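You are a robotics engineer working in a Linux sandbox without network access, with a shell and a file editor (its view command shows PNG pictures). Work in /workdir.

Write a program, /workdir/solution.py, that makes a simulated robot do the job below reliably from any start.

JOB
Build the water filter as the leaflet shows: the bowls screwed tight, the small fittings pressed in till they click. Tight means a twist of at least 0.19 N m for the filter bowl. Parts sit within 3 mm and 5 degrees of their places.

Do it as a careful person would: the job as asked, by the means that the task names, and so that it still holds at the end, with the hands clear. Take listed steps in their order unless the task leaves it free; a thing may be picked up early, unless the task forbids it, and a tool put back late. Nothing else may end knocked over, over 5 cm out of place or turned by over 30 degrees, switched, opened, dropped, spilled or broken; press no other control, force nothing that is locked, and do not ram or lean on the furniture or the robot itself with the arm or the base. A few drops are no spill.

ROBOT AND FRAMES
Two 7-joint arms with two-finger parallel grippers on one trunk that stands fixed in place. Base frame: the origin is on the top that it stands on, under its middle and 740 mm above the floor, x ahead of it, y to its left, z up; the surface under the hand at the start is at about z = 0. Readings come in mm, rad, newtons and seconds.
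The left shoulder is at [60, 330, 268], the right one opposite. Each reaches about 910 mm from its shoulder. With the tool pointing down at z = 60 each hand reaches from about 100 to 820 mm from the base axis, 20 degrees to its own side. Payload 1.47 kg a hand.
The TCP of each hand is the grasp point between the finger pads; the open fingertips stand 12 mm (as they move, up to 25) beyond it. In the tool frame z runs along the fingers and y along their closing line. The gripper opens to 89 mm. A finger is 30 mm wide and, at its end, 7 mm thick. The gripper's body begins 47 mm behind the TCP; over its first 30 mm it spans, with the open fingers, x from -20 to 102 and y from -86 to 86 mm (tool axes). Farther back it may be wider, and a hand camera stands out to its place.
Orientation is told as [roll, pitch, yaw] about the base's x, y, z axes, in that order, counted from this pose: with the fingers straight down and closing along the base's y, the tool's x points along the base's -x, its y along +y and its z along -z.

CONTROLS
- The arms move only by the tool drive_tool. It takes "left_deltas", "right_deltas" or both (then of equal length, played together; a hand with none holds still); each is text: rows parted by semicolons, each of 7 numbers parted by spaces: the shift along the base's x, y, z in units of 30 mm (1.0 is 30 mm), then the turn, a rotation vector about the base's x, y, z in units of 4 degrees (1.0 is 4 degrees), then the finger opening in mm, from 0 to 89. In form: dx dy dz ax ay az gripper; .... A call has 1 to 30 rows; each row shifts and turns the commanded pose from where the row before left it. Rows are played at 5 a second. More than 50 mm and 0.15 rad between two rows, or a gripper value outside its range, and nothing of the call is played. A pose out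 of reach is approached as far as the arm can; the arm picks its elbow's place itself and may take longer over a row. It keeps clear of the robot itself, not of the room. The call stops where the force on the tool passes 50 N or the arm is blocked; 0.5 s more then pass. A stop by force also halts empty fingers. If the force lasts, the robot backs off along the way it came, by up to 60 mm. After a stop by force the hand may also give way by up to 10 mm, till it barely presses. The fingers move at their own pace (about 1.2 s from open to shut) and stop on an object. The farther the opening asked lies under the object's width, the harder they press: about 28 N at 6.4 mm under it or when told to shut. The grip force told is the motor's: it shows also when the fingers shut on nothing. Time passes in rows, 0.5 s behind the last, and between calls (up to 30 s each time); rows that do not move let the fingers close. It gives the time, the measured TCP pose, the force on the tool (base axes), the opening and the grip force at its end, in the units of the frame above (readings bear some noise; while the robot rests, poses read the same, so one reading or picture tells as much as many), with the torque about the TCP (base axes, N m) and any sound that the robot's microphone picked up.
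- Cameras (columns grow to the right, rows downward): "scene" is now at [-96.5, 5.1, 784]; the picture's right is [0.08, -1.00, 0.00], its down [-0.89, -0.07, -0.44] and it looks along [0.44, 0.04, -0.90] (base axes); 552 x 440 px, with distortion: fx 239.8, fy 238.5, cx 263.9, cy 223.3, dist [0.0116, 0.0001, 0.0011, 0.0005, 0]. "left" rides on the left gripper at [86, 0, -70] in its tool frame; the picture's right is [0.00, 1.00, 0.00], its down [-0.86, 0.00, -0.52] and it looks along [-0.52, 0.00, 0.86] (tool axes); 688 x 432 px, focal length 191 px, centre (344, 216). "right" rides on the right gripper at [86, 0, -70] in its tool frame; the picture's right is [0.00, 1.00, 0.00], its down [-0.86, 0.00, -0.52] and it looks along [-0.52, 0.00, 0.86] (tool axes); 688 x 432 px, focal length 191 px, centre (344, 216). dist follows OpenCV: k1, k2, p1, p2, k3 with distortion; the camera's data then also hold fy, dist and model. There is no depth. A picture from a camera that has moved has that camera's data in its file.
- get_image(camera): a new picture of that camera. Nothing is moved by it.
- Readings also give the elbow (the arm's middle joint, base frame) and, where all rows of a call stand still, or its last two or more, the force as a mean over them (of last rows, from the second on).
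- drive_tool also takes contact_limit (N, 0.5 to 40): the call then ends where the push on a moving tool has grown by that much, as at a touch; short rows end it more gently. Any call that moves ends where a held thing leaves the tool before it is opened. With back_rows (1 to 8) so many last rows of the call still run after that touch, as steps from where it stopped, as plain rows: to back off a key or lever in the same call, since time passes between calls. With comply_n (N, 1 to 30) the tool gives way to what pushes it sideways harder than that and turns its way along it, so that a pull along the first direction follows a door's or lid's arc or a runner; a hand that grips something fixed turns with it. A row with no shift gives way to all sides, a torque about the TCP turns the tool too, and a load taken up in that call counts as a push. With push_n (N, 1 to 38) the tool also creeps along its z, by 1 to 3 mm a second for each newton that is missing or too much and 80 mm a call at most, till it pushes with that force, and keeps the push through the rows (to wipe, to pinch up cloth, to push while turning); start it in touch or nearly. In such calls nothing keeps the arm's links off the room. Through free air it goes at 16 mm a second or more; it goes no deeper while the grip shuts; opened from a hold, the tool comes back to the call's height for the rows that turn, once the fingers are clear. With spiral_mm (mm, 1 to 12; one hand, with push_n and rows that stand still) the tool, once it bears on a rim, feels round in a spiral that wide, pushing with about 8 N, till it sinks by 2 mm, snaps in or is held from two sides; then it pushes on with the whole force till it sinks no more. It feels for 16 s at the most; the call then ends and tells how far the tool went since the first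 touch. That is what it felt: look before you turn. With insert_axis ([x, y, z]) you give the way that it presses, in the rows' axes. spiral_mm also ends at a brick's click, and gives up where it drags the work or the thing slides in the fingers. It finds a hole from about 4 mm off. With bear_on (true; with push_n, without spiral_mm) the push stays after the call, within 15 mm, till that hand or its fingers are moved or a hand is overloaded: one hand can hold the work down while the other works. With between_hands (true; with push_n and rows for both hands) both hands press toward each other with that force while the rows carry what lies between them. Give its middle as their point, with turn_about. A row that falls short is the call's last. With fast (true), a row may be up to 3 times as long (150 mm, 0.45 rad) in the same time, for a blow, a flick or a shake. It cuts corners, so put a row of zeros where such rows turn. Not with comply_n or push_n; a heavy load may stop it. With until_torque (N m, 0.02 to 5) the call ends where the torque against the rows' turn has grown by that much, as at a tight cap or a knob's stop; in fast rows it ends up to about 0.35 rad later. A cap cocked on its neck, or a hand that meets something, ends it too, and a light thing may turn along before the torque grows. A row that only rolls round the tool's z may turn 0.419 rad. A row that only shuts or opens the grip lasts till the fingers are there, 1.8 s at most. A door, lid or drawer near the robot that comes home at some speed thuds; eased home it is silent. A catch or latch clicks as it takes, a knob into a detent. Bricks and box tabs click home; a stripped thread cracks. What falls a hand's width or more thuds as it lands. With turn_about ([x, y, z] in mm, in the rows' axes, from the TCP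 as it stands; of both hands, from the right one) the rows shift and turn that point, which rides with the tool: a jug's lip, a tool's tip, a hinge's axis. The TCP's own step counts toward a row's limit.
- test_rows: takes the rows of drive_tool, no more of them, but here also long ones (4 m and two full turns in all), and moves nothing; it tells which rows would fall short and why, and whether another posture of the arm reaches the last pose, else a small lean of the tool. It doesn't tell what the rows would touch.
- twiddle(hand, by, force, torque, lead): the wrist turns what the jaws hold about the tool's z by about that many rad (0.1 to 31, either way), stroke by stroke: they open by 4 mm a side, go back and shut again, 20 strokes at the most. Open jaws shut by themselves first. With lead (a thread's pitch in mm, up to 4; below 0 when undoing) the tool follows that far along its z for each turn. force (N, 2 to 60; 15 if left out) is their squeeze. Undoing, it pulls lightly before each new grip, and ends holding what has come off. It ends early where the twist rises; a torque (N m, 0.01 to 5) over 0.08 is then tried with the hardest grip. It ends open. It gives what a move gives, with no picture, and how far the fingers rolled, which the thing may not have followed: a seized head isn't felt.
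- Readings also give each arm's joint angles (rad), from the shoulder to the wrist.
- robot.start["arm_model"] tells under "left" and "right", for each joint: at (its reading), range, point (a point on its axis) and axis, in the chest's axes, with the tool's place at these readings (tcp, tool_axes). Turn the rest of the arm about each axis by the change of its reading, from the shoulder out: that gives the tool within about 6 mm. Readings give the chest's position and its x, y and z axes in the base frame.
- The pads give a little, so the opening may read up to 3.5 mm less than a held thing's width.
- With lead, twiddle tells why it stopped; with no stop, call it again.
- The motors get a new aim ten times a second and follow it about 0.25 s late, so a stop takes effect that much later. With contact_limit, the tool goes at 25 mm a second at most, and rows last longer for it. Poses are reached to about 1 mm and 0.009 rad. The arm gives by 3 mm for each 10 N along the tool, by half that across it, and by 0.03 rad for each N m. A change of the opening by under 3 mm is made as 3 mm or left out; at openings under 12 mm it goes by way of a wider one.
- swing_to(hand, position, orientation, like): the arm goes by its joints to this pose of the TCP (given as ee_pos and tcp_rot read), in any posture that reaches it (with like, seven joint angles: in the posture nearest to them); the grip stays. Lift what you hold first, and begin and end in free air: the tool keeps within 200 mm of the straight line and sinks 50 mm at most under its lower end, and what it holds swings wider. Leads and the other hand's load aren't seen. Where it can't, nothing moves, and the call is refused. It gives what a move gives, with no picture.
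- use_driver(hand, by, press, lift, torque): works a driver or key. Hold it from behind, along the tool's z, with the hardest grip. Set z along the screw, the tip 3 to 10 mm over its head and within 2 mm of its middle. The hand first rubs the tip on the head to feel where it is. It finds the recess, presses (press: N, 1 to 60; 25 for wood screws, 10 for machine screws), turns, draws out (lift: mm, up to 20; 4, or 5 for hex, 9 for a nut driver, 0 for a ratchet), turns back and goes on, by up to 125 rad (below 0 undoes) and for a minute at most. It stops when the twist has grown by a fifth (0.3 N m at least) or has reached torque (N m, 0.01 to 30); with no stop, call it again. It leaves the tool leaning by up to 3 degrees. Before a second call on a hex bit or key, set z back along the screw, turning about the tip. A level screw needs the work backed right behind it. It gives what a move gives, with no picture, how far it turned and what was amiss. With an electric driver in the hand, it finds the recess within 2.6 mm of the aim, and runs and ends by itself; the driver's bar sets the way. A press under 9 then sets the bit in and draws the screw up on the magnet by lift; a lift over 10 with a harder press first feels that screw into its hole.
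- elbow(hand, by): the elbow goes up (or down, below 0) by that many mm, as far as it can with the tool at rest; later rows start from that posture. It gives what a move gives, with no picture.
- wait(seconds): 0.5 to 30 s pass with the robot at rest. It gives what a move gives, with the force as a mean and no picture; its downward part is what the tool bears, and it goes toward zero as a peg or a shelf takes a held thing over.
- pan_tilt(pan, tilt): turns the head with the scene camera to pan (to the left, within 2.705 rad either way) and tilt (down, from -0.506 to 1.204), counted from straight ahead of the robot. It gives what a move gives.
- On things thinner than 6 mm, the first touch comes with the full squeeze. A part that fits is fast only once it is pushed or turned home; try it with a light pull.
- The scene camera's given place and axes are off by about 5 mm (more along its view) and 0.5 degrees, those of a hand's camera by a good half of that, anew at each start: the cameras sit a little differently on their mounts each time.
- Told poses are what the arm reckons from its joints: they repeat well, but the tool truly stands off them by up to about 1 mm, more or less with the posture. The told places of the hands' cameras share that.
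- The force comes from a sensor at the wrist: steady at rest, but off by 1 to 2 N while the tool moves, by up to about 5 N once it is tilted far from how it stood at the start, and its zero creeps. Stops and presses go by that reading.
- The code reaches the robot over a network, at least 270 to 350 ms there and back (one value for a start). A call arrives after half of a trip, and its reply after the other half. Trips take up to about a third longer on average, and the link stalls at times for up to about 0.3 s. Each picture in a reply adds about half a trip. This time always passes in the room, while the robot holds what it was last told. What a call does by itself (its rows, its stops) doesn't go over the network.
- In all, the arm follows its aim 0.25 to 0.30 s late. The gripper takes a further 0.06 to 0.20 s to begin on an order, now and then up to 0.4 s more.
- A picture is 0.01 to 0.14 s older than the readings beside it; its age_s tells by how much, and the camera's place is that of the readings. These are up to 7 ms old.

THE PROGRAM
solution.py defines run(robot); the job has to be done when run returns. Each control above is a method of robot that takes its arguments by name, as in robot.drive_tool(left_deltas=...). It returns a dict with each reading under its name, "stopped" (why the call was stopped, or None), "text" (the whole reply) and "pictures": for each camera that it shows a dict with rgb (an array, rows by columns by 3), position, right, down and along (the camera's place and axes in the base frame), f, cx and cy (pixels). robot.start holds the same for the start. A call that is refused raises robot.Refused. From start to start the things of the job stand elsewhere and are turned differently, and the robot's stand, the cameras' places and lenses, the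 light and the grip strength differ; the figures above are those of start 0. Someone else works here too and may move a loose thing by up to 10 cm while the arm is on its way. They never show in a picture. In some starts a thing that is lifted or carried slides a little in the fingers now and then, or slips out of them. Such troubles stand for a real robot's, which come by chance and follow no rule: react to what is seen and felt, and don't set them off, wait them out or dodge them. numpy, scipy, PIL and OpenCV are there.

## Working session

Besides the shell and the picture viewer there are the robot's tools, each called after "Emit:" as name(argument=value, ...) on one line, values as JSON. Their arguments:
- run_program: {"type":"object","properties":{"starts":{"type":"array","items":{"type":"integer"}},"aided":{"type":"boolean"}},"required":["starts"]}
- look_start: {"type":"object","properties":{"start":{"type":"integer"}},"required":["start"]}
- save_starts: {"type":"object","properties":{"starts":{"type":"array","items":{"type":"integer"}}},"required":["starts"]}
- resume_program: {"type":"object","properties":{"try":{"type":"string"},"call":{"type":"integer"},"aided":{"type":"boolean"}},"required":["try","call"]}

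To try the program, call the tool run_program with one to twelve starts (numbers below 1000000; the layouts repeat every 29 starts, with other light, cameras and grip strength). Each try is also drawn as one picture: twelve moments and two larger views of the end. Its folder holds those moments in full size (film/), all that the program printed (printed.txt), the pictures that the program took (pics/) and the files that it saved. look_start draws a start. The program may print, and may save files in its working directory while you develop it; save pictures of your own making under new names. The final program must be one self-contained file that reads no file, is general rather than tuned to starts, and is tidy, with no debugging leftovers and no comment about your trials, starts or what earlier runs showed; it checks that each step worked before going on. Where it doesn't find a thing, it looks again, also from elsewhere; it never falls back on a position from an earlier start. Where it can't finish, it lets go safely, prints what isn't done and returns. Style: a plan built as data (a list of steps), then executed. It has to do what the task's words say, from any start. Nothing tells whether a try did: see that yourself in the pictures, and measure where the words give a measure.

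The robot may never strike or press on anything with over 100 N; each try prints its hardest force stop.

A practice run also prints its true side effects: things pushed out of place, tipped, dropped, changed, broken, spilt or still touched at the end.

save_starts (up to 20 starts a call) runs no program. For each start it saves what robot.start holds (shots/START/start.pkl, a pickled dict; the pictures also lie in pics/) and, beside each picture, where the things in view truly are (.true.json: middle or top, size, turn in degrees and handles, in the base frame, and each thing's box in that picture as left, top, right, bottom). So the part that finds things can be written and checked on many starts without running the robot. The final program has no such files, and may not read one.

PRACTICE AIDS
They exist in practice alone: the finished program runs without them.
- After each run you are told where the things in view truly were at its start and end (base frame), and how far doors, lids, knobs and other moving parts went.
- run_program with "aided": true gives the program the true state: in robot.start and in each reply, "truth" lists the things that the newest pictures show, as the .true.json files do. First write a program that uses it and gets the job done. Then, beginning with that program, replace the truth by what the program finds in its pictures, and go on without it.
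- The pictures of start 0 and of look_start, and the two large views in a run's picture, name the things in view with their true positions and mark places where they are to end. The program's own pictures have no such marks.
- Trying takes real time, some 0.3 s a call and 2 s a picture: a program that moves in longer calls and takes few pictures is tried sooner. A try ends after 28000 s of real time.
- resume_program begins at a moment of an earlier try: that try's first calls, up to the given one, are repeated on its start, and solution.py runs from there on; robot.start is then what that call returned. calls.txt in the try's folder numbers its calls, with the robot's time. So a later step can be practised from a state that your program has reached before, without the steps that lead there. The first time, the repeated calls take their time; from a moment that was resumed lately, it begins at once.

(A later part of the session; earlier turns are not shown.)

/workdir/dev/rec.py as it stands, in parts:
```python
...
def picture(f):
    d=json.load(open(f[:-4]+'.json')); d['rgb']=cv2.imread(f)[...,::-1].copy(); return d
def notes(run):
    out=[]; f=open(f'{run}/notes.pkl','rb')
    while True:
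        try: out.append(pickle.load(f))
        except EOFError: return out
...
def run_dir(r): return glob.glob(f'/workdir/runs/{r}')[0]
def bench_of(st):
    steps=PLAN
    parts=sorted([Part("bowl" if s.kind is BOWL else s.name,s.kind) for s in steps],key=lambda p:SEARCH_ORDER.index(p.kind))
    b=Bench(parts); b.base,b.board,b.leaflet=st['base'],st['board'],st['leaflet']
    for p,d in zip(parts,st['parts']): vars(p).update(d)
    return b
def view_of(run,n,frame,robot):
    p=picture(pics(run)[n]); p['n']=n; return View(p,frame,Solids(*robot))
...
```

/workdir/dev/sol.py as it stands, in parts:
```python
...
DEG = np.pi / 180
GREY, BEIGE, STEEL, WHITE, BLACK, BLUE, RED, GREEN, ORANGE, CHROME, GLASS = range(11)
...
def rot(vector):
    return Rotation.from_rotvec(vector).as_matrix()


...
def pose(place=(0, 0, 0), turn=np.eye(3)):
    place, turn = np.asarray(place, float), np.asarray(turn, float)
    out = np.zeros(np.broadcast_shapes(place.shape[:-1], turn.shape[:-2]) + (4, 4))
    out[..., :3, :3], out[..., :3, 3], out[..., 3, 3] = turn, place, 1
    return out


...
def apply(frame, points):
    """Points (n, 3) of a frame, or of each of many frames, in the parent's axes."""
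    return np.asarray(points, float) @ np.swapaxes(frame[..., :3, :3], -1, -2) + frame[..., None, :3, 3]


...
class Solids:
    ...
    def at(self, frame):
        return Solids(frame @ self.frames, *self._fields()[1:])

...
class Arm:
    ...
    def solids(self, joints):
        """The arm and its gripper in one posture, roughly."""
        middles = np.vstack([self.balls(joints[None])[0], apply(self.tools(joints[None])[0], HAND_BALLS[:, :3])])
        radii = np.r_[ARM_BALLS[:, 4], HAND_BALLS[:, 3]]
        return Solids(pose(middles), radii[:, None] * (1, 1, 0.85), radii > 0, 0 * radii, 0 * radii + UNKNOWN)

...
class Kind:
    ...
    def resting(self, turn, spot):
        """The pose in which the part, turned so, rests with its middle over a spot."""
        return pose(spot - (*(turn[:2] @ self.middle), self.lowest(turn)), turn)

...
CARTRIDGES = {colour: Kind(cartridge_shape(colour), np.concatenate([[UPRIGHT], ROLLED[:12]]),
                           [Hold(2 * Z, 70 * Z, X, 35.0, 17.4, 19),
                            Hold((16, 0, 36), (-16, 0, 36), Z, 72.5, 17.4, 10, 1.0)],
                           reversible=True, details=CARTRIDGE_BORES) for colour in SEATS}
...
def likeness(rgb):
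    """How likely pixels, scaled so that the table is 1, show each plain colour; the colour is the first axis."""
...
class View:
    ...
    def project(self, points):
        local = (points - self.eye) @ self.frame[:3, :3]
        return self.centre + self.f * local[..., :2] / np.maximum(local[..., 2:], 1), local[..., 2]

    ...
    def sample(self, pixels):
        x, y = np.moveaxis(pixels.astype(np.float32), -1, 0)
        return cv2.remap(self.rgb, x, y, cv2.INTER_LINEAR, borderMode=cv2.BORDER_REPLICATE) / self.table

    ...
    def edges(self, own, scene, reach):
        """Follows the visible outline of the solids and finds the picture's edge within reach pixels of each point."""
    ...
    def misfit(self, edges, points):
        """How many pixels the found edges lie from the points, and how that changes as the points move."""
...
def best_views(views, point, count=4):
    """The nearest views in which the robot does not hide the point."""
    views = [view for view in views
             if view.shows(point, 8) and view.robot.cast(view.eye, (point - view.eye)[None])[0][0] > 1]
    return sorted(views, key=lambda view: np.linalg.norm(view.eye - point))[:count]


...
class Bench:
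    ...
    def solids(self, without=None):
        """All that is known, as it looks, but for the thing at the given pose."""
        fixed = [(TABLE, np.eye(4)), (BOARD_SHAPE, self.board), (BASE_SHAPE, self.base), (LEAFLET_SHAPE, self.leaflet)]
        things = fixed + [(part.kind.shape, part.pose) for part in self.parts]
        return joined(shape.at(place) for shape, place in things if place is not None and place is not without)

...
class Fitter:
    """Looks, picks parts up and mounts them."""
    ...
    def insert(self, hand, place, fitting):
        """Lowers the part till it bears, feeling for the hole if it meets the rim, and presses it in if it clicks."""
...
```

View /workdir/runs/028_start200/film.png

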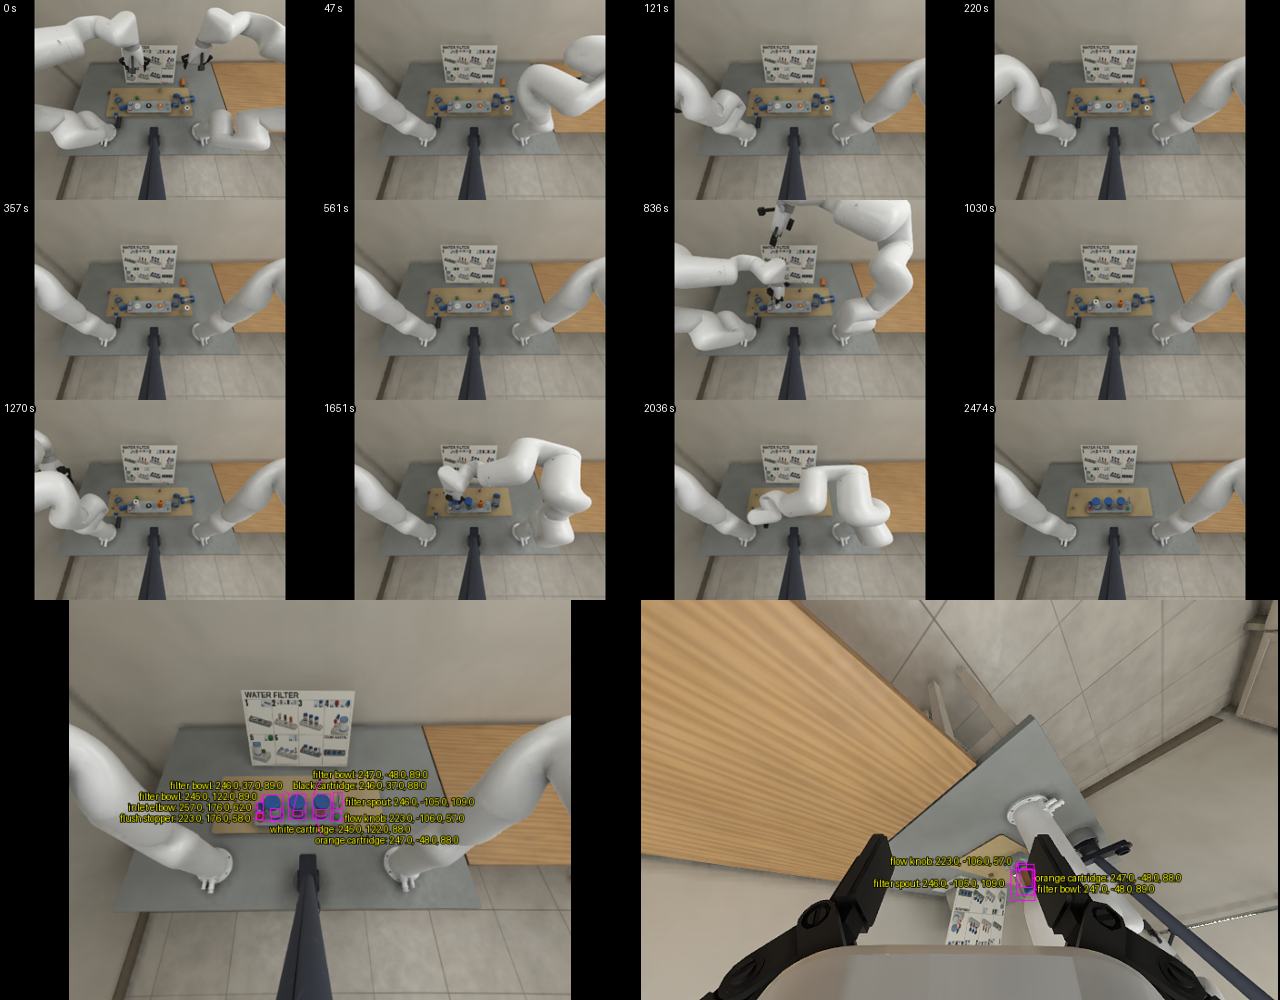

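```bash
cd /workdir/runs/028_start200; ls; awk '{printf "%s:%s:%s ", $1,$2,substr($4,1,2)}' calls.txt | cut -c1-2600; echo; ls pics | grep png | head -150 | tr '\n' ' '; cat ../026_start66/brief.txt | head -0; ls -d ../0*_start55 ../0*_start26 2>/dev/null
```

```text
calls.txt
film
film.png
pics
printed.txt
solution.py
1:1.9:sw 2:3.9:sw 3:5.9:sw 4:7.8:sw 5:9.9:sw 6:13.2:sw 7:16.5:sw 8:18.0:wa 9:18.3:ge 10:21.6:sw 11:24.7:sw 12:26.1:wa 13:26.5:ge 14:31.0:sw 15:32.4:wa 16:32.8:ge 17:35.2:sw 18:36.5:wa 19:36.9:ge 20:39.6:sw 21:41.6:sw 22:43.6:sw 23:46.7:sw 24:49.7:sw 25:51.1:wa 26:51.4:ge 27:54.5:sw 28:57.5:sw 29:58.8:wa 30:59.1:ge 31:63.6:sw 32:65.0:wa 33:65.3:ge 34:67.5:sw 35:68.8:wa 36:69.1:ge 37:94.0:sw 38:96.0:sw 39:98.0:sw 40:100.2:sw 41:103.0:sw 42:104.4:wa 43:104.7:ge 44:107.6:sw 45:108.9:wa 46:109.3:ge 47:111.6:sw 48:114.6:sw 49:115.9:wa 50:116.2:ge 51:119.4:sw 52:121.2:sw 53:123.2:sw 54:124.9:sw 55:127.4:sw 56:130.2:sw 57:132.4:sw 58:135.3:sw 59:137.4:sw 60:138.8:wa 61:139.2:ge 62:141.9:sw 63:143.7:sw 64:145.1:wa 65:145.4:ge 66:147.2:sw 67:148.6:wa 68:148.9:ge 69:152.3:sw 70:153.7:wa 71:154.0:ge 72:157.6:sw 73:158.9:wa 74:159.3:ge 75:161.3:sw 76:162.9:sw 77:164.2:wa 78:164.6:ge 79:169.0:sw 80:171.7:sw 81:173.6:sw 82:175.4:sw 83:177.2:sw 84:179.8:sw 85:183.0:sw 86:185.3:sw 87:187.6:sw 88:189.0:wa 89:189.3:ge 90:194.7:sw 91:196.1:wa 92:196.4:ge 93:202.6:sw 94:204.0:wa 95:204.3:ge 96:206.8:sw 97:208.2:wa 98:208.5:ge 99:210.7:sw 100:212.7:sw 101:214.8:sw 102:216.8:sw 103:219.6:sw 104:222.2:sw 105:224.9:sw 106:226.3:wa 107:226.7:ge 108:232.0:sw 109:233.4:wa 110:233.7:ge 111:239.9:sw 112:241.2:wa 113:241.6:ge 114:244.1:sw 115:245.4:wa 116:245.8:ge 117:269.1:sw 118:271.1:sw 119:273.1:sw 120:275.1:sw 121:277.6:sw 122:279.8:sw 123:282.6:sw 124:285.4:sw 125:286.8:wa 126:287.1:ge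 127:289.9:sw 128:291.3:wa 129:291.6:ge 130:293.8:sw 131:295.2:wa 132:295.6:ge 133:298.7:sw 134:300.0:wa 135:300.3:ge 136:304.1:sw 137:305.4:wa 138:305.7:ge 139:308.0:sw 140:309.5:sw 141:310.9:wa 142:311.2:ge 143:320.6:sw 144:324.4:sw 145:325.7:wa 146:326.1:ge 147:328.3:dr 148:330.4:dr 149:331.9:wa 150:332.3:ge 151:333.7:dr 152:337.7:dr 153:341.1:dr 154:342.6:dr 155:343.9:dr 156:346.6:sw 157:349.5:sw 158:352.4:sw 159:354.4:sw 160:357.2:sw 161:360.0:sw 162:361.9:sw 163:363.9:sw 164:365.2:wa 165:365.5:ge 166:368.8:sw 167:371.9:sw 168:373.2:wa 169:373.6:ge 170:378.1:sw 171:379.4:wa 172:379.7:ge 173:382.7:sw 174:384.1:wa 175:384.4:ge 176:386.6:sw 177:388.6:sw 178:390.7:sw 179:392.6:sw 180:394.6:sw 181:396.5:sw 182:398.0:wa 183:398.3:ge 184:401.5:sw 185:404.6:sw 186:405.9:wa 187:406.3:ge 188:410.8:sw 189:412.1:wa 190:412.4:ge 191:414.6:sw 192:415.9:wa 193:416.3:ge 194:430.6:sw 195:431.9:wa 196:432.2:ge 197:436.1:sw 198:437.4:wa 199:437.7:ge 200:440.7:sw 201:442.0:wa 202:442.4:ge 203:445.9:sw 204:447.3:sw 205:448.7:wa 206:449.0:ge 207:453.8:sw 208:455.2:wa 209:455.6:ge 210:458.9:sw 211:460.2:wa 212:460.6

000_left.png 000_right.png 000_scene.png 011_left.png 017_left.png 021_left.png 025_left.png 034_right.png 039_right.png 043_right.png 047_right.png 056_left.png 060_left.png 065_left.png 079_right.png 084_right.png 087_right.png 091_right.png 094_right.png 099_right.png 1000_left.png 1004_left.png 1011_left.png 1015_left.png 1023_left.png 1029_left.png 1033_left.png 1041_left.png 1045_left.png 1054_left.png 1059_left.png 1063_left.png 1074_left.png 1078_left.png 1081_left.png 1084_left.png 1092_right.png 1097_right.png 1100_right.png 1103_right.png 1108_right.png 1112_right.png 1119_right.png 1123_right.png 112_right.png 1132_right.png 1137_right.png 1141_right.png 1144_right.png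 1148_right.png 1153_right.png 1160_right.png 1164_right.png 116_right.png 1172_right.png 1182_left.png 1193_left.png 119_right.png 123_right.png 133_left.png 137_left.png 140_left.png 144_left.png 156_right.png 159_right.png 162_right.png 165_right.png 169_right.png 173_right.png 178_right.png 182_right.png 199_right.png 203_right.png 207_right.png 210_right.png 219_left.png 223_left.png 226_left.png 229_left.png 233_left.png 236_left.png 239_left.png 243_left.png 247_left.png 250_left.png 262_right.png 266_right.png 269_right.png 272_right.png 276_right.png 280_right.png 291_right.png 294_right.png 297_right.png 300_right.png 310_left.png 313_left.png 316_left.png 319_left.png 331_right.png 334_right.png 337_right.png 340_right.png 344_right.png 348_right.png 357_right.png 363_right.png 366_right.png 374_left.png 378_left.png 381_left.png 395_right.png 398_right.png 403_right.png 416_left.png 420_left.png 427_left.png 430_left.png 436_right.png 446_left.png 454_left.png 460_left.png 465_left.png 472_left.png 476_left.png 484_left.png 492_left.png 496_left.png 499_left.png 502_left.png 509_right.png 513_right.png 516_right.png 520_right.png 527_left.png 530_left.png 534_left.png 545_right.png 548_right.png 551_right.png 554_right.png 558_right.png 564_right.png 575_right.png 578_right.png 581_right.png 584_right.png 593_left.png 597_left.png 600_left.png ../017_start55
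../018_start55
../021_start55
```

```bash
cd /workdir/runs/028_start200/pics; python3 - <<'EOF'
from PIL import Image, ImageDraw
names=['011_left','017_left','021_left','025_left','056_left','060_left','065_left','039_right']
W=Image.new('RGB',(688*2,432*4))
for i,n in enumerate(names):
    im=Image.open(n+'.png').convert('RGB'); ImageDraw.Draw(im).text((5,5),n,fill=(255,255,0)); W.paste(im,(688*(i%2),432*(i//2)))
W.save('/tmp/m.png')
EOF
cat 011_left.json | head -c 900
```

```text
{"position": [250.6, 475.8, 320.0], "right": [1.0, -0.0028, 0.0011], "down": [-0.003, -0.8574, 0.5145], "along": [-0.0004, -0.5145, -0.8574], "f": 191.2, "cx": 344.0, "cy": 216.0, "age_s": 0.049}
```

View /tmp/m.png

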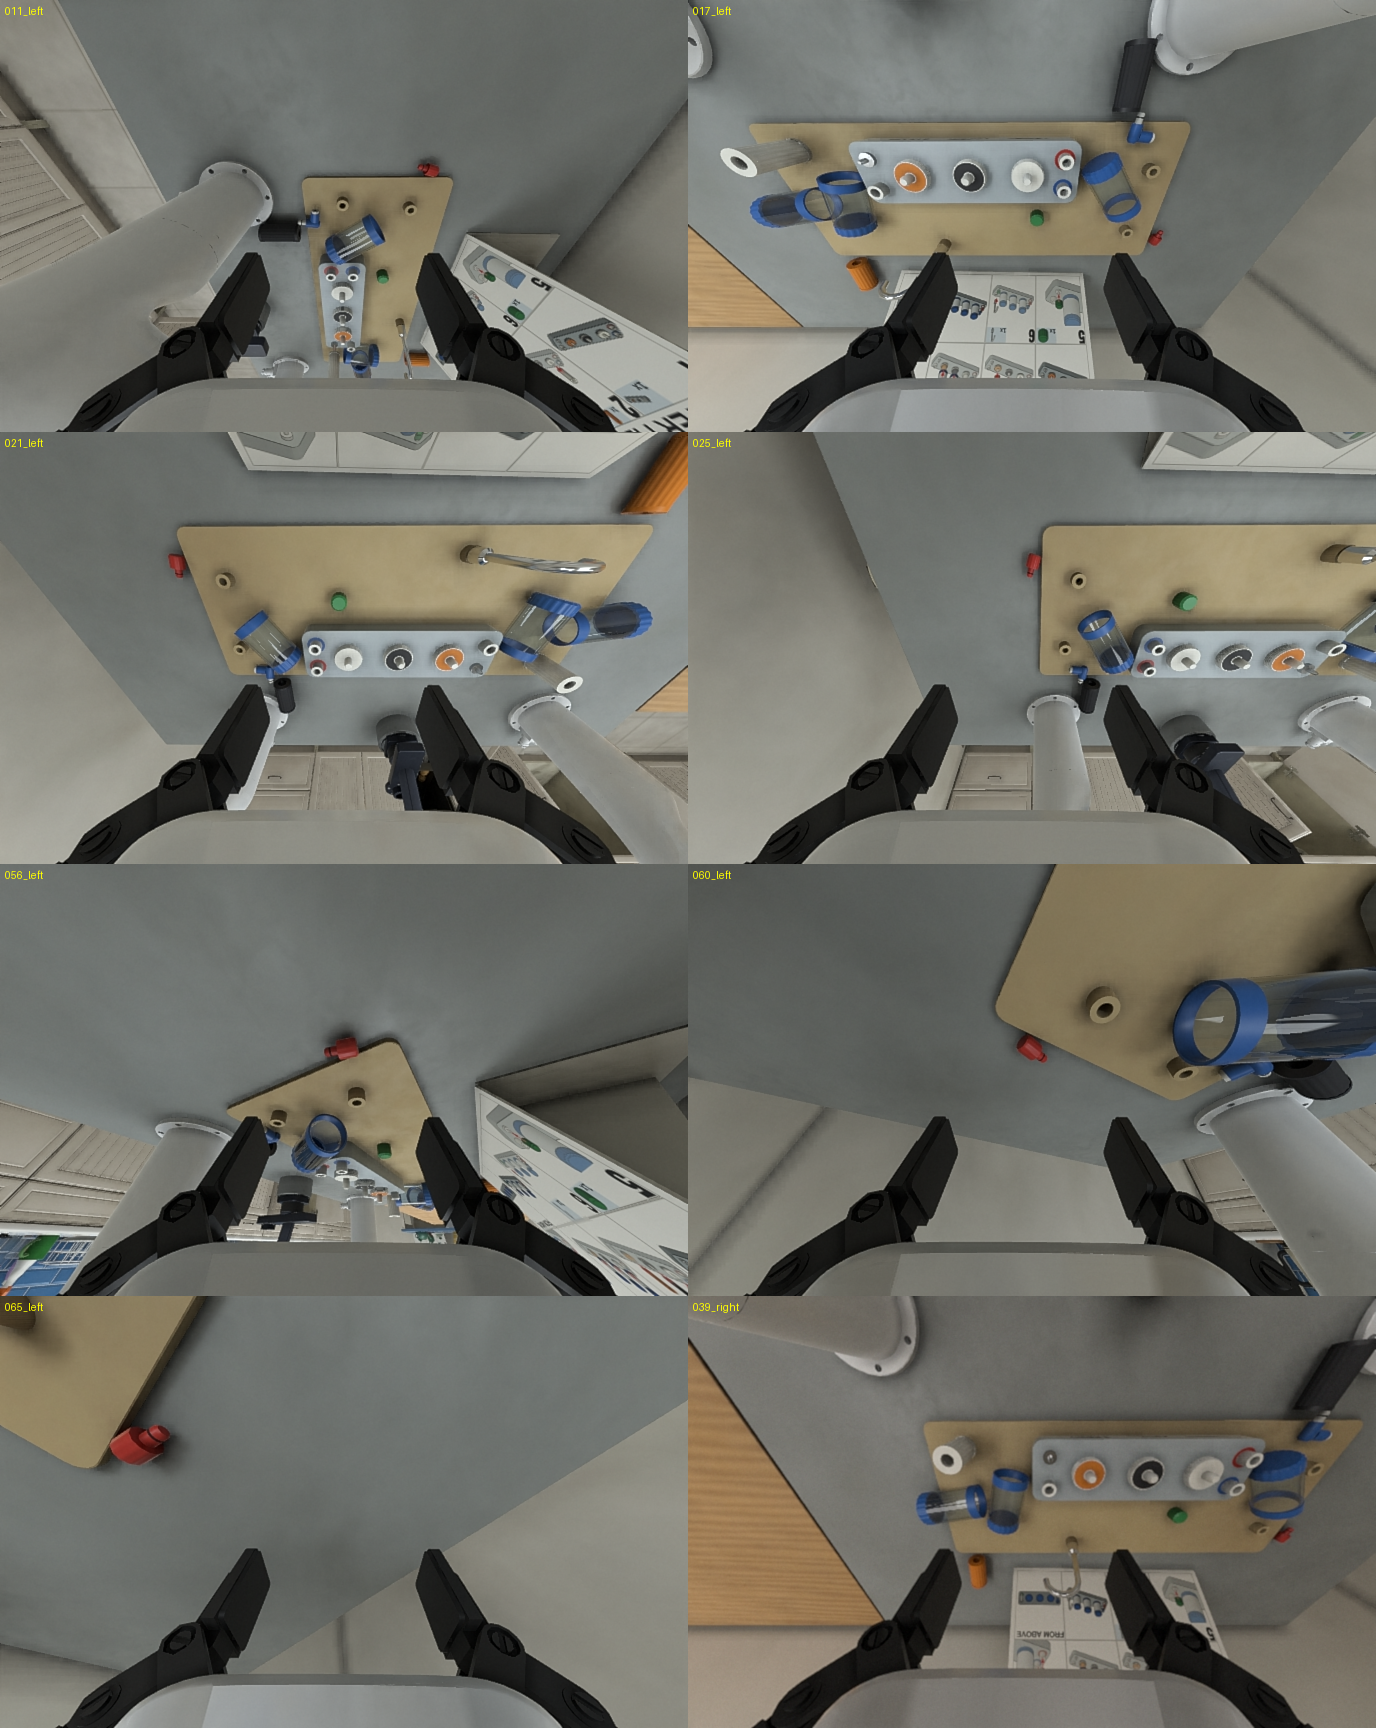

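```bash
cd /workdir; cat > solution.py <<'EOF'
import sys; sys.path.insert(0,'/workdir/dev')
import harness, sol
real = sol.Fitter.recover
def recover(self):
    real(self); raise SystemExit
sol.Fitter.recover = recover
def run(robot):
    try: harness.run(robot)
    except SystemExit: print("stopped after the first trouble")
EOF
grep -E 'SURVEY|INSPECT|MOVE black|TROUBLE' runs/021_start55/brief.txt | cut -c1-420
```

```text
[36] SURVEY 8 base [246.6  34.4   8. ] leaflet True | bowl err[ 0.1 -0.  -0.1] tilt90/90 | bowl err[-0.1  0.  -0.1] tilt90/90 | bowl err[ 1.6  0.2 -0.1] tilt90/90 | orange err[0.2 0.2 0.4] tilt90/90 | flow k err[ 1.9 -0.6  0. ] tilt0/0 | flush  err[ 2.4 -0.7 -1.1] tilt90/90 | inlet  err[-0.1 -0.5 -0.3] tilt90/90? | black  err[2.4 0.4 0.3] tilt90/90? | white  err[-0.4 -0.7  0.1] tilt0/0 | spout err[ 0.  -0.2 -1.5] til
[49] INSPECT inlet elbow 3 [-0.6  0.2 -0. ][-0.   0.1  2.9] err[-0.6 -0.3 -0.3] tilt90/90
[59] INSPECT black cartridge 3 [-3.  -0.3 -0. ][-0.1  0.   0.5] err[-0.6  0.1  0.3] tilt90/90
[163] MOVE black cartridge left 30>60@30 cam up w 35.0 [ 91. 258.  17.] -> [247.  38.  52.] final t344 cpu75
[616] INSPECT spout 3 [-1.9 -3.7 -1.5][ 2.8 -1.5 -2.5] err[ 0.1 -0.9 -2. ] tilt7/8 yaw-1
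```

Emit:
run_program(starts=[200], aided=true)

```text
start 200: the program ran to its end; ended at 316 s after 129 calls; force stops 0; side effects: none; picture: runs/029_start200/film.png
truly, at the start (base frame, mm): white cartridge middle [216.0, -237.0, 44.0], turned -24.0 degrees; black cartridge middle [127.0, 256.0, 18.0], turned 89.0 degrees; orange cartridge middle [486.0, -253.0, 17.0], turned -94.0 degrees; filter bowl middle [269.0, 255.0, 36.0], turned 35.0 degrees; filter bowl middle [299.0, -173.0, 36.0], turned 167.0 degrees; filter bowl middle [304.0, -264.0, 36.0], turned -159.0 degrees; filter spout middle [403.0, -77.0, 76.0], turned 0.0 degrees; inlet elbow middle [187.0, 290.0, 16.0], turned -167.0 degrees; flush stopper middle [387.0, 380.0, 10.0], turned 164.0 degrees; flow knob middle [336.0, 138.0, 19.0], turned 94.0 degrees; water filter leaflet middle [587.0, 34.0, 133.0], turned -91.0 degrees; filter base middle [246.0, 35.0, 39.0], turned -90.0 degrees; beige work board middle [308.0, 35.0, 12.0], turned -90.0 degrees
truly, at the end (base frame, mm): white cartridge middle [216.0, -237.0, 44.0], turned -24.0 degrees; black cartridge middle [128.0, 258.0, 17.0], turned 89.0 degrees; orange cartridge middle [486.0, -253.0, 17.0], turned -94.0 degrees; filter bowl middle [269.0, 255.0, 36.0], turned 35.0 degrees; filter bowl middle [299.0, -173.0, 36.0], turned 167.0 degrees; filter bowl middle [304.0, -264.0, 36.0], turned -159.0 degrees; filter spout middle [403.0, -77.0, 76.0], turned 0.0 degrees; inlet elbow middle [187.0, 290.0, 16.0], turned -167.0 degrees; flush stopper middle [387.0, 380.0, 10.0], turned 164.0 degrees; flow knob middle [336.0, 138.0, 19.0], turned 94.0 degrees; filter base middle [246.0, 35.0, 39.0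], turned -90.0 degrees; beige work board middle [308.0, 35.0, 12.0], turned -90.0 degrees
Trying again: the black cartridge is not where it was.
stopped after the first trouble
```

```bash
cd /workdir; cut -c1-520 runs/029_start200/brief.txt; cat dev/rec.py; cat dev/t_pics.py
```

```text
[36] SURVEY 8 base [246.4  34.    8. ] leaflet True | bowl err[ 0.5 -1.1 -0.1] tilt90/90 | bowl err[ 0.2 -1.3 -0.1] tilt90/90 | bowl err[ 0.2 -1.1 -0.1] tilt90/90 | orange err[-0.4 -0.7  0.4] tilt90/90 | flow k err[-0.  -0.8  0. ] tilt0/0 | flush  err[ 0.5 -1.5 -1.1] tilt90/90 | inlet  err[-0.9 -1.1 -0.3] tilt90/90? | black  err[0.8 0.2 0.4] tilt90/90? | white  err[ 0.5 -2.   0.1] tilt0/0 | spout err[-0.1 -0.6 -1.1] tilt4/4 yaw-0
[49] INSPECT inlet elbow 3 [0.1 0.3 0. ][0.  0.  1.5] err[-0.8 -0.8 -0.3] tilt90/90
[59] INSPECT black cartridge 3 LOST
[97] SURVEY 15 base [246.1  34.3   8. ] leaflet True | bowl err[-0.3 -0.9 -0.1] tilt90/90 | bowl err[ 0.8 -0.9 -0.2] tilt90/90 | bowl err[ 1.  -0.4 -0. ] tilt90/90 | orange err[ 0.  -0.5  0.4] tilt90/90 | flow k err[-0.6  0.2  0. ] tilt0/0 | flush  err[ 0.2 -1.1 -1.1] tilt90/90 | inlet  err[-2.1 -1.  -0.3] tilt90/90? | black  err[2.1 0.9 0.4] tilt90/90? | white  err[ 2.  -1.1  0.1] tilt0/0 | spout err[-0.2 -0.2 -1.4] tilt4/4 yaw0
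[113] INSPECT inlet elbow 3 [ 1.   0.7 -0. ][-0.1 -0.   0.6] err[-1.1 -0.3 -0.3] tilt90/90
[123] INSPECT black cartridge 3 [-2.5 -0.7 -0. ][-0.5 -0.   0.8] err[-0.5  0.3  0.4] tilt90/90
[123] MOVE black cartridge right 30>30@60 cam low w 72.5 [164. 258.  17.] -> [ 304. -413.   17.] via t290 cpu104
[127]   recheck  0.40/103 [ 1.4 -3.1 -0.1][-0.  -0.1 -6.2] err[ 0.9 -2.8  0.3] tilt90/90
[127] TROUBLE the black cartridge is not where it was
import sys,pickle,glob,json,os,re
sys.path.insert(0,'/workdir/dev')
import numpy as np, cv2
import sol
from sol import *
import harness
def pics(run):
    calls=[int(l.split()[0]) for l in open(f'{run}/log.txt') if ' get_image ' in l[:24]]
    files=sorted((f for f in glob.glob(f'{run}/pics/*.png') if not os.path.basename(f).startswith('000_')),key=lambda f:int(os.path.basename(f).split('_')[0]))
    return dict(zip(calls[-len(files):],files))
def picture(f):
    d=json.load(open(f[:-4]+'.json')); d['rgb']=cv2.imread(f)[...,::-1].copy(); return d
def notes(run):
    out=[]; f=open(f'{run}/notes.pkl','rb')
    while True:
        try: out.append(pickle.load(f))
        except EOFError: return out
from data import show,tile
def run_dir(r): return glob.glob(f'/workdir/runs/{r}')[0]
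def bench_of(st):
    steps=PLAN
    parts=sorted([Part("bowl" if s.kind is BOWL else s.name,s.kind) for s in steps],key=lambda p:SEARCH_ORDER.index(p.kind))
    b=Bench(parts); b.base,b.board,b.leaflet=st['base'],st['board'],st['leaflet']
    for p,d in zip(parts,st['parts']): vars(p).update(d)
    return b
def view_of(run,n,frame,robot):
    p=picture(pics(run)[n]); p['n']=n; return View(p,frame,Solids(*robot))
def cases(r,what=None,ns=None):
    run=run_dir(r)
    for k in notes(run):
        if k['what']=='survey' or (what and k['what'] not in what) or (ns and k['n'] not in ns): continue
        b=bench_of(k['state']); k['bench']=b; k['p']=None if k['part'] is None else b.parts[k['part']]; k['run']=run
        k['mk']=lambda k=k:view_of(run,k['n'],k['frame'],k['robot'])
        yield k
class Dummy:
    class Refused(Exception): pass
    def __init__(s,start): s.start=start
def fitter_at(r,n):
    st=pickle.load(open(f'{run_dir(r)}/state_{n}.pkl','rb')); b=bench_of(st)
    f=Fitter(Dummy(st['readings']),b.parts); harness.restore(f,st); return f
def describe(m):
    if m is None: return 'None'
    A,B=m.start@m.grasp,m.goal@m.grasp
    return '%s %.0f>%.0f@%.0f cam %s w%.0f %s -> %s'%(m.hand.name,np.arccos(-A[2,2].clip(-1,1))/DEG,np.arccos(-B[2,2].clip(-1,1))/DEG,np.arctan2(-B[1,2],-B[0,2])/DEG,'up' if A[2,0]>0 else 'low',m.width,m.start[:3,3].round(),m.goal[:3,3].round())
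def choices_of(f):
    b=f.bench; steps=still_open(b,PLAN); steps=[s for s in steps if s.stage==steps[0].stage]
    c=[(step,part,b.base@pose(step.place)) for step in steps for part in b.loose() if part.kind is step.kind and part.pose is not None]
    return sorted(c,key=lambda c:(steps.index(c[0]),np.linalg.norm((c[1].pose-c[2])[:3,3])))
import sys,glob,os,cv2,numpy as np
# t_pics.py run t0 t1 cols [crop]
run=f'/workdir/runs/{sys.argv[1]}'; t0,t1,cols=float(sys.argv[2]),float(sys.argv[3]),int(sys.argv[4])
calls=[l.split() for l in open(run+'/calls.txt') if 'get_image' in l]
files=sorted((f for f in glob.glob(run+'/pics/*.png') if not os.path.basename(f).startswith('000_')),key=lambda f:int(os.path.basename(f).split('_')[0]))
ims=[]
for c,f in zip(calls,files):
    if t0<=float(c[1])<=t1:
        im=cv2.imread(f); im=cv2.resize(im[60:340,204:484],(280,280)) if len(sys.argv)>5 else cv2.resize(im,None,fx=.55,fy=.55,interpolation=cv2.INTER_AREA)
        cv2.putText(im,f'{c[0]} t{c[1]} {f[-9:-4]}',(3,14),0,.5,(0,255,255),1); ims.append(im)
ims+=[0*ims[0]]*(-len(ims)%cols)
cv2.imwrite('/tmp/m.png',np.vstack([np.hstack(ims[i:i+cols]) for i in range(0,len(ims),cols)])); print(len(ims),len(calls),len(files))
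```

```bash
cd /workdir/dev; cat data.py | head -50; cat > t_black.py <<'EOF'
from rec import *
run=run_dir(sys.argv[1]); ims=[]
def draw(v,shape,scene,P,reach=2,size=110):
    e=v.edges(shape.at(P),scene,reach); c=v.project(apply(P,[CARTRIDGES[BLACK].middle]))[0][0]
    s=3; x0,y0=(c-size//2).astype(int)
    im=cv2.warpAffine(v.rgb[...,::-1].copy(),np.array([[s,0,-s*x0+1],[0,s,-s*y0+1]],float),(size*s,size*s),flags=cv2.INTER_CUBIC)
    im=np.clip(im*1.8,0,255).astype(np.uint8)
    if e:
        err=v.misfit(e,e.points)[0]; px=v.project(e.points)[0]
        for p,q,f,r in zip(px,e.pixels,e.found,err):
            col=(0,255,0) if f and abs(r)<1.2 else (0,255,255) if f else (0,0,255)
            cv2.circle(im,tuple(((p-(x0,y0))*s+1).round().astype(int)),1,col,-1)
        cv2.putText(im,'%d %.2f/%d'%(v.picture['n'],(e.found&(abs(err)<1.2)).mean(),len(err)),(3,14),0,.5,(255,255,0),1)
    return im
for k in notes(run):
    b=bench_of(k['state']); part=next(p for p in b.parts if 'black' in p.name)
    if k['what']=='survey' and 'near' in k and b.parts[k['near']] is part:
        views=[view_of(run,*v) for v in k['views']]; part.pose=k['before']
    elif k['what']=='recheck': views=[view_of(run,k['n'],k['frame'],k['robot'])]; part.pose=k['before']
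    elif k['what']=='survey' and 'near' not in k and len(k['views'])==8:
        views=best_views([view_of(run,*v) for v in k['views']],part.pose[:3,3])
    else: continue
    P=part.kind.resting(rot(-1*DEG*Z)@rot(-np.pi/2*Y),np.array([128,257.5,0]))
    for v in views: ims.append(draw(v,part.kind.shape,b.solids(part.pose),P)); print(v.picture['n'],v.table)
ims+=[0*ims[0]]*(-len(ims)%4)
cv2.imwrite('/tmp/m.png',np.vstack([np.hstack(ims[i:i+4]) for i in range(0,len(ims),4)]))
EOF
OMP_NUM_THREADS=1 python3 t_black.py 029_start200
```

```text
from sol import *
import pickle,glob
np.set_printoptions(precision=2,suppress=True,linewidth=190)
STARTS=[0,1,3,4,6,7,12,13,18,19,21,22]
def load(s): return pickle.load(open(sorted(glob.glob(f'/workdir/runs/01[12]_start{s}/survey.pkl'))[-1],'rb'))
def cam(P): return pose(P['position'],np.column_stack([P['right'],P['down'],P['along']]))
def toolof(v): r=v['read'];h=v['hand']; return pose(r[h+'_ee_pos'],tool_turn(*r[h+'_tcp_rot']))
def truths(d):
    th={}
    for v in d['views']:
        for t in v['truth']: th[(t['name'],tuple(t['centre']))]=t
    return list(th.values())
def proj(C,pts):
    q=apply(inverse(C),np.atleast_2d(pts)); return q[:,:2]/q[:,2:]*191.2+(344,216),q[:,2]
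TABLE=block((-200,800),(-700,750),(-20,0),GREY)
def mkview(v,arms=None,mount=CAMERA_MOUNT,told=False):
    T=cam(v['P'])@inverse(CAMERA_MOUNT) if told else toolof(v); r=v['read']
    rob=(fingers(r[v['hand']+'_finger_gap'])+PALM[:2]).at(T)
    w=View(v['P'],T@mount,rob); w.tool=T; w.hand=v['hand']; return w
def show(view,own,scene,reach=3,K=4,pad=12,size=None):
    own=own[own.colours!=GLASS]; e=view.edges(own,scene,reach)
    uv,_=view.project(own.skin(10)); c=(uv.max(0)+uv.min(0))/2; r=(uv.max(0)-uv.min(0)).max()/2+pad
    if size: K=size/(2*r)
    M=np.array([[K,0,K*(r-c[0])],[0,K,K*(r-c[1])]]); n=size or int(2*r*K)
    im=cv2.warpAffine(view.rgb,M,(n,n),flags=cv2.INTER_CUBIC)
    if e:
        for p,q,f in zip(view.project(e.points)[0],e.pixels,e.found):
            a=tuple((M@[*p,1]).round().astype(int)); b=tuple((M@[*q,1]).round().astype(int))
            if f: cv2.line(im,a,b,(255,0,255),1)
            cv2.circle(im,a,1,(0,255,0) if f else (255,0,0),-1)
    return im
def tile(ims,cols,name='/tmp/m.png'):
    ims=list(ims)+[ims[0]*0]*(-len(ims)%cols)
    cv2.imwrite(name,np.vstack([np.hstack(ims[k:k+cols]) for k in range(0,len(ims),cols)])[:,:,::-1])
13 [107. 110. 105.]
9 [106. 109. 105.]
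19 [117. 120. 113.]
16 [111. 115. 110.]
52 [110. 108. 103.]
56 [98. 96. 91.]
59 [102. 101.  97.]
116 [105. 104. 100.]
119 [118. 116. 110.]
123 [96. 95. 90.]
127 [103. 102.  96.]
```

View /tmp/m.png

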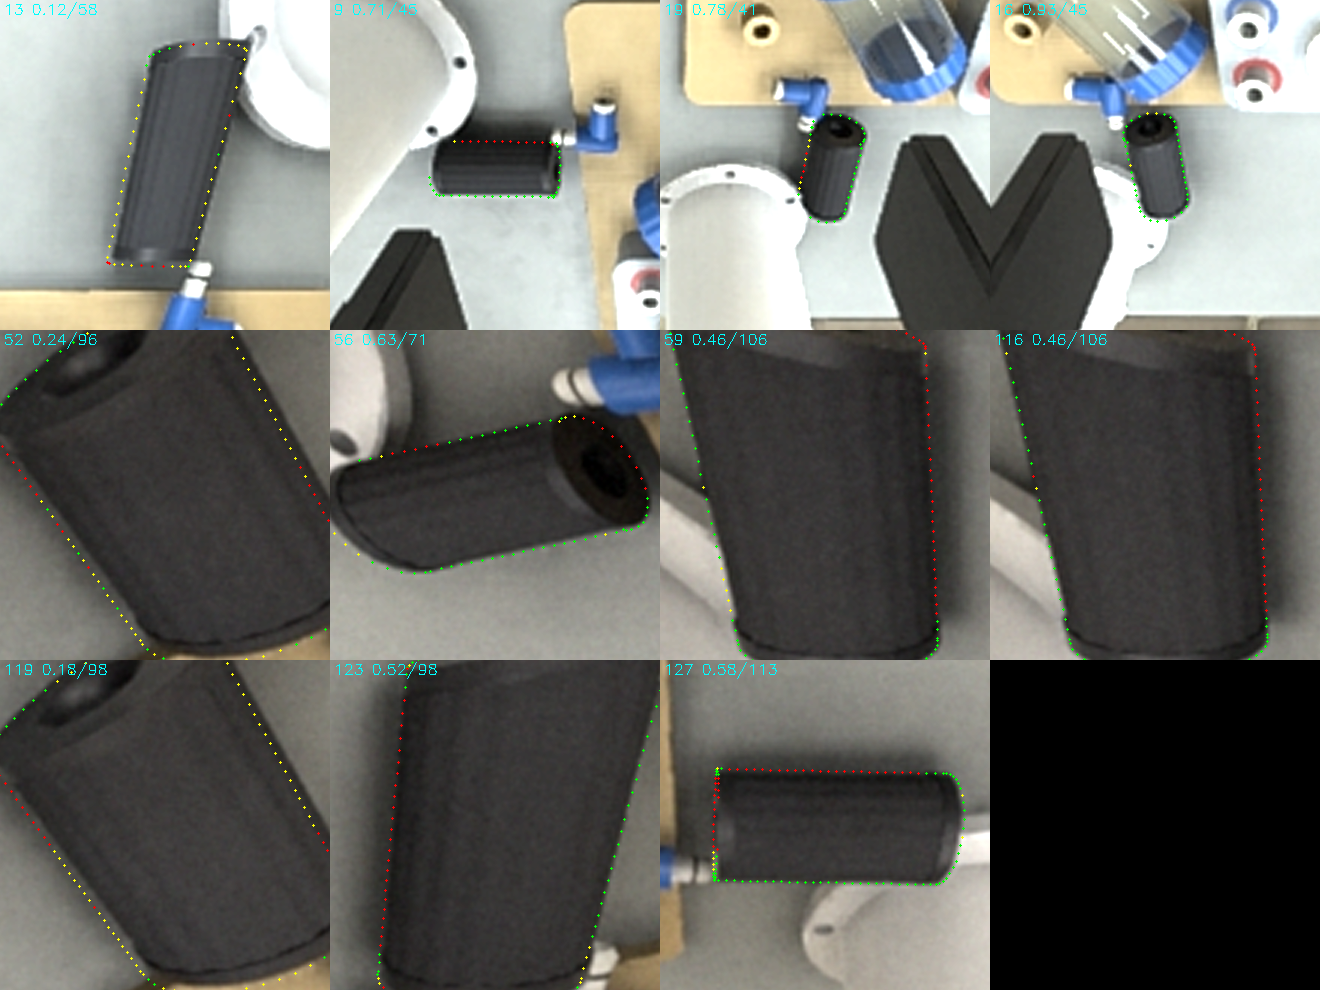

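```bash
cd /workdir/dev; cat > t_prof.py <<'EOF'
from rec import *
np.set_printoptions(precision=2,suppress=True,linewidth=200)
run=run_dir('029_start200')
for k in notes(run):
    b=bench_of(k['state']); part=next(p for p in b.parts if 'black' in p.name)
    if k['what']=='survey' and 'near' in k and b.parts[k['near']] is part: views=[view_of(run,*v) for v in k['views']]
    elif k['what']=='recheck': views=[view_of(run,k['n'],k['frame'],k['robot'])]
    elif k['what']=='survey' and 'near' not in k and len(k['views'])==8: views=best_views([view_of(run,*v) for v in k['views']],part.pose[:3,3])
    else: continue
    part.pose=P=part.kind.resting(rot(-1*DEG*Z)@rot(-np.pi/2*Y),np.array([128,257.5,0]))
    for v in views:
        if v.picture['n'] not in (9,59,123,127): continue
        e=v.edges(part.kind.shape.at(P),b.solids(P),2); px=v.project(e.points)[0]; c=v.project(apply(P,[part.kind.middle]))[0][0]
        n=e.normals*np.sign(((px-c)*e.normals).sum(1))[:,None]
        steps=np.arange(-5.5,12)
        rgb=v.sample(px[:,None]+steps[:,None]*n[:,None]); bad=np.flatnonzero(~e.found)
        for i in bad[::len(bad)//2][:2]:
            print(v.picture['n'],'b',rgb[i].mean(1)); print('   K',likeness(rgb[i])[BLACK])
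EOF
OMP_NUM_THREADS=1 python3 t_prof.py
```

```text
9 b [0.2  0.19 0.2  0.15 0.21 0.37 0.44 0.42 0.3  0.58 0.73 0.75 0.74 0.74 0.73 0.73 0.82 0.89]
   K [0.98 0.99 0.98 0.99 0.98 0.88 0.67 0.69 0.93 0.16 0.02 0.02 0.02 0.02 0.02 0.02 0.01 0.01]
9 b [0.2  0.17 0.17 0.16 0.14 0.12 0.15 0.16 0.19 0.21 0.25 0.31 0.39 0.48 0.52 0.56 0.63 0.71]
   K [0.99 0.99 0.99 0.99 0.99 0.99 0.98 0.99 0.98 0.98 0.97 0.95 0.81 0.51 0.32 0.19 0.07 0.02]
59 b [0.62 0.62 0.6  0.56 0.57 0.56 0.58 0.58 0.56 0.53 0.53 0.54 0.56 0.56 0.54 0.54 0.51 0.49]
   K [0.06 0.07 0.07 0.09 0.1  0.08 0.06 0.08 0.12 0.22 0.17 0.15 0.16 0.17 0.15 0.1  0.14 0.25]
59 b [0.2  0.19 0.16 0.17 0.19 0.24 0.26 0.26 0.27 0.29 0.32 0.32 0.35 0.39 0.42 0.45 0.47 0.52]
   K [0.99 0.99 0.99 0.99 0.99 0.98 0.98 0.98 0.96 0.97 0.96 0.96 0.93 0.83 0.8  0.62 0.44 0.41]
123 b [0.16 0.2  0.22 0.25 0.31 0.36 0.36 0.37 0.38 0.38 0.34 0.34 0.34 0.35 0.34 0.32 0.32 0.34]
   K [0.99 0.99 0.99 0.98 0.96 0.92 0.92 0.94 0.91 0.69 0.8  0.75 0.7  0.63 0.52 0.2  0.1  0.03]
123 b [0.19 0.2  0.19 0.17 0.16 0.21 0.27 0.28 0.28 0.3  0.32 0.37 0.4  0.43 0.47 0.49 0.52 0.54]
   K [0.99 0.99 0.99 0.99 0.99 0.99 0.98 0.96 0.96 0.96 0.89 0.82 0.71 0.55 0.47 0.33 0.29 0.3 ]
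127 b [0.39 0.4  0.39 0.39 0.38 0.35 0.38 0.38 0.37 0.36 0.35 0.34 0.29 0.29 0.3  0.29 0.27 0.25]
   K [0.9  0.88 0.93 0.9  0.89 0.88 0.75 0.88 0.9  0.88 0.9  0.88 0.94 0.95 0.96 0.96 0.95 0.93]
127 b [0.21 0.19 0.15 0.13 0.18 0.25 0.3  0.32 0.34 0.35 0.38 0.42 0.46 0.51 0.54 0.58 0.61 0.64]
   K [0.99 0.99 0.99 0.99 0.99 0.97 0.96 0.93 0.92 0.92 0.86 0.82 0.62 0.38 0.24 0.15 0.1  0.05]
```

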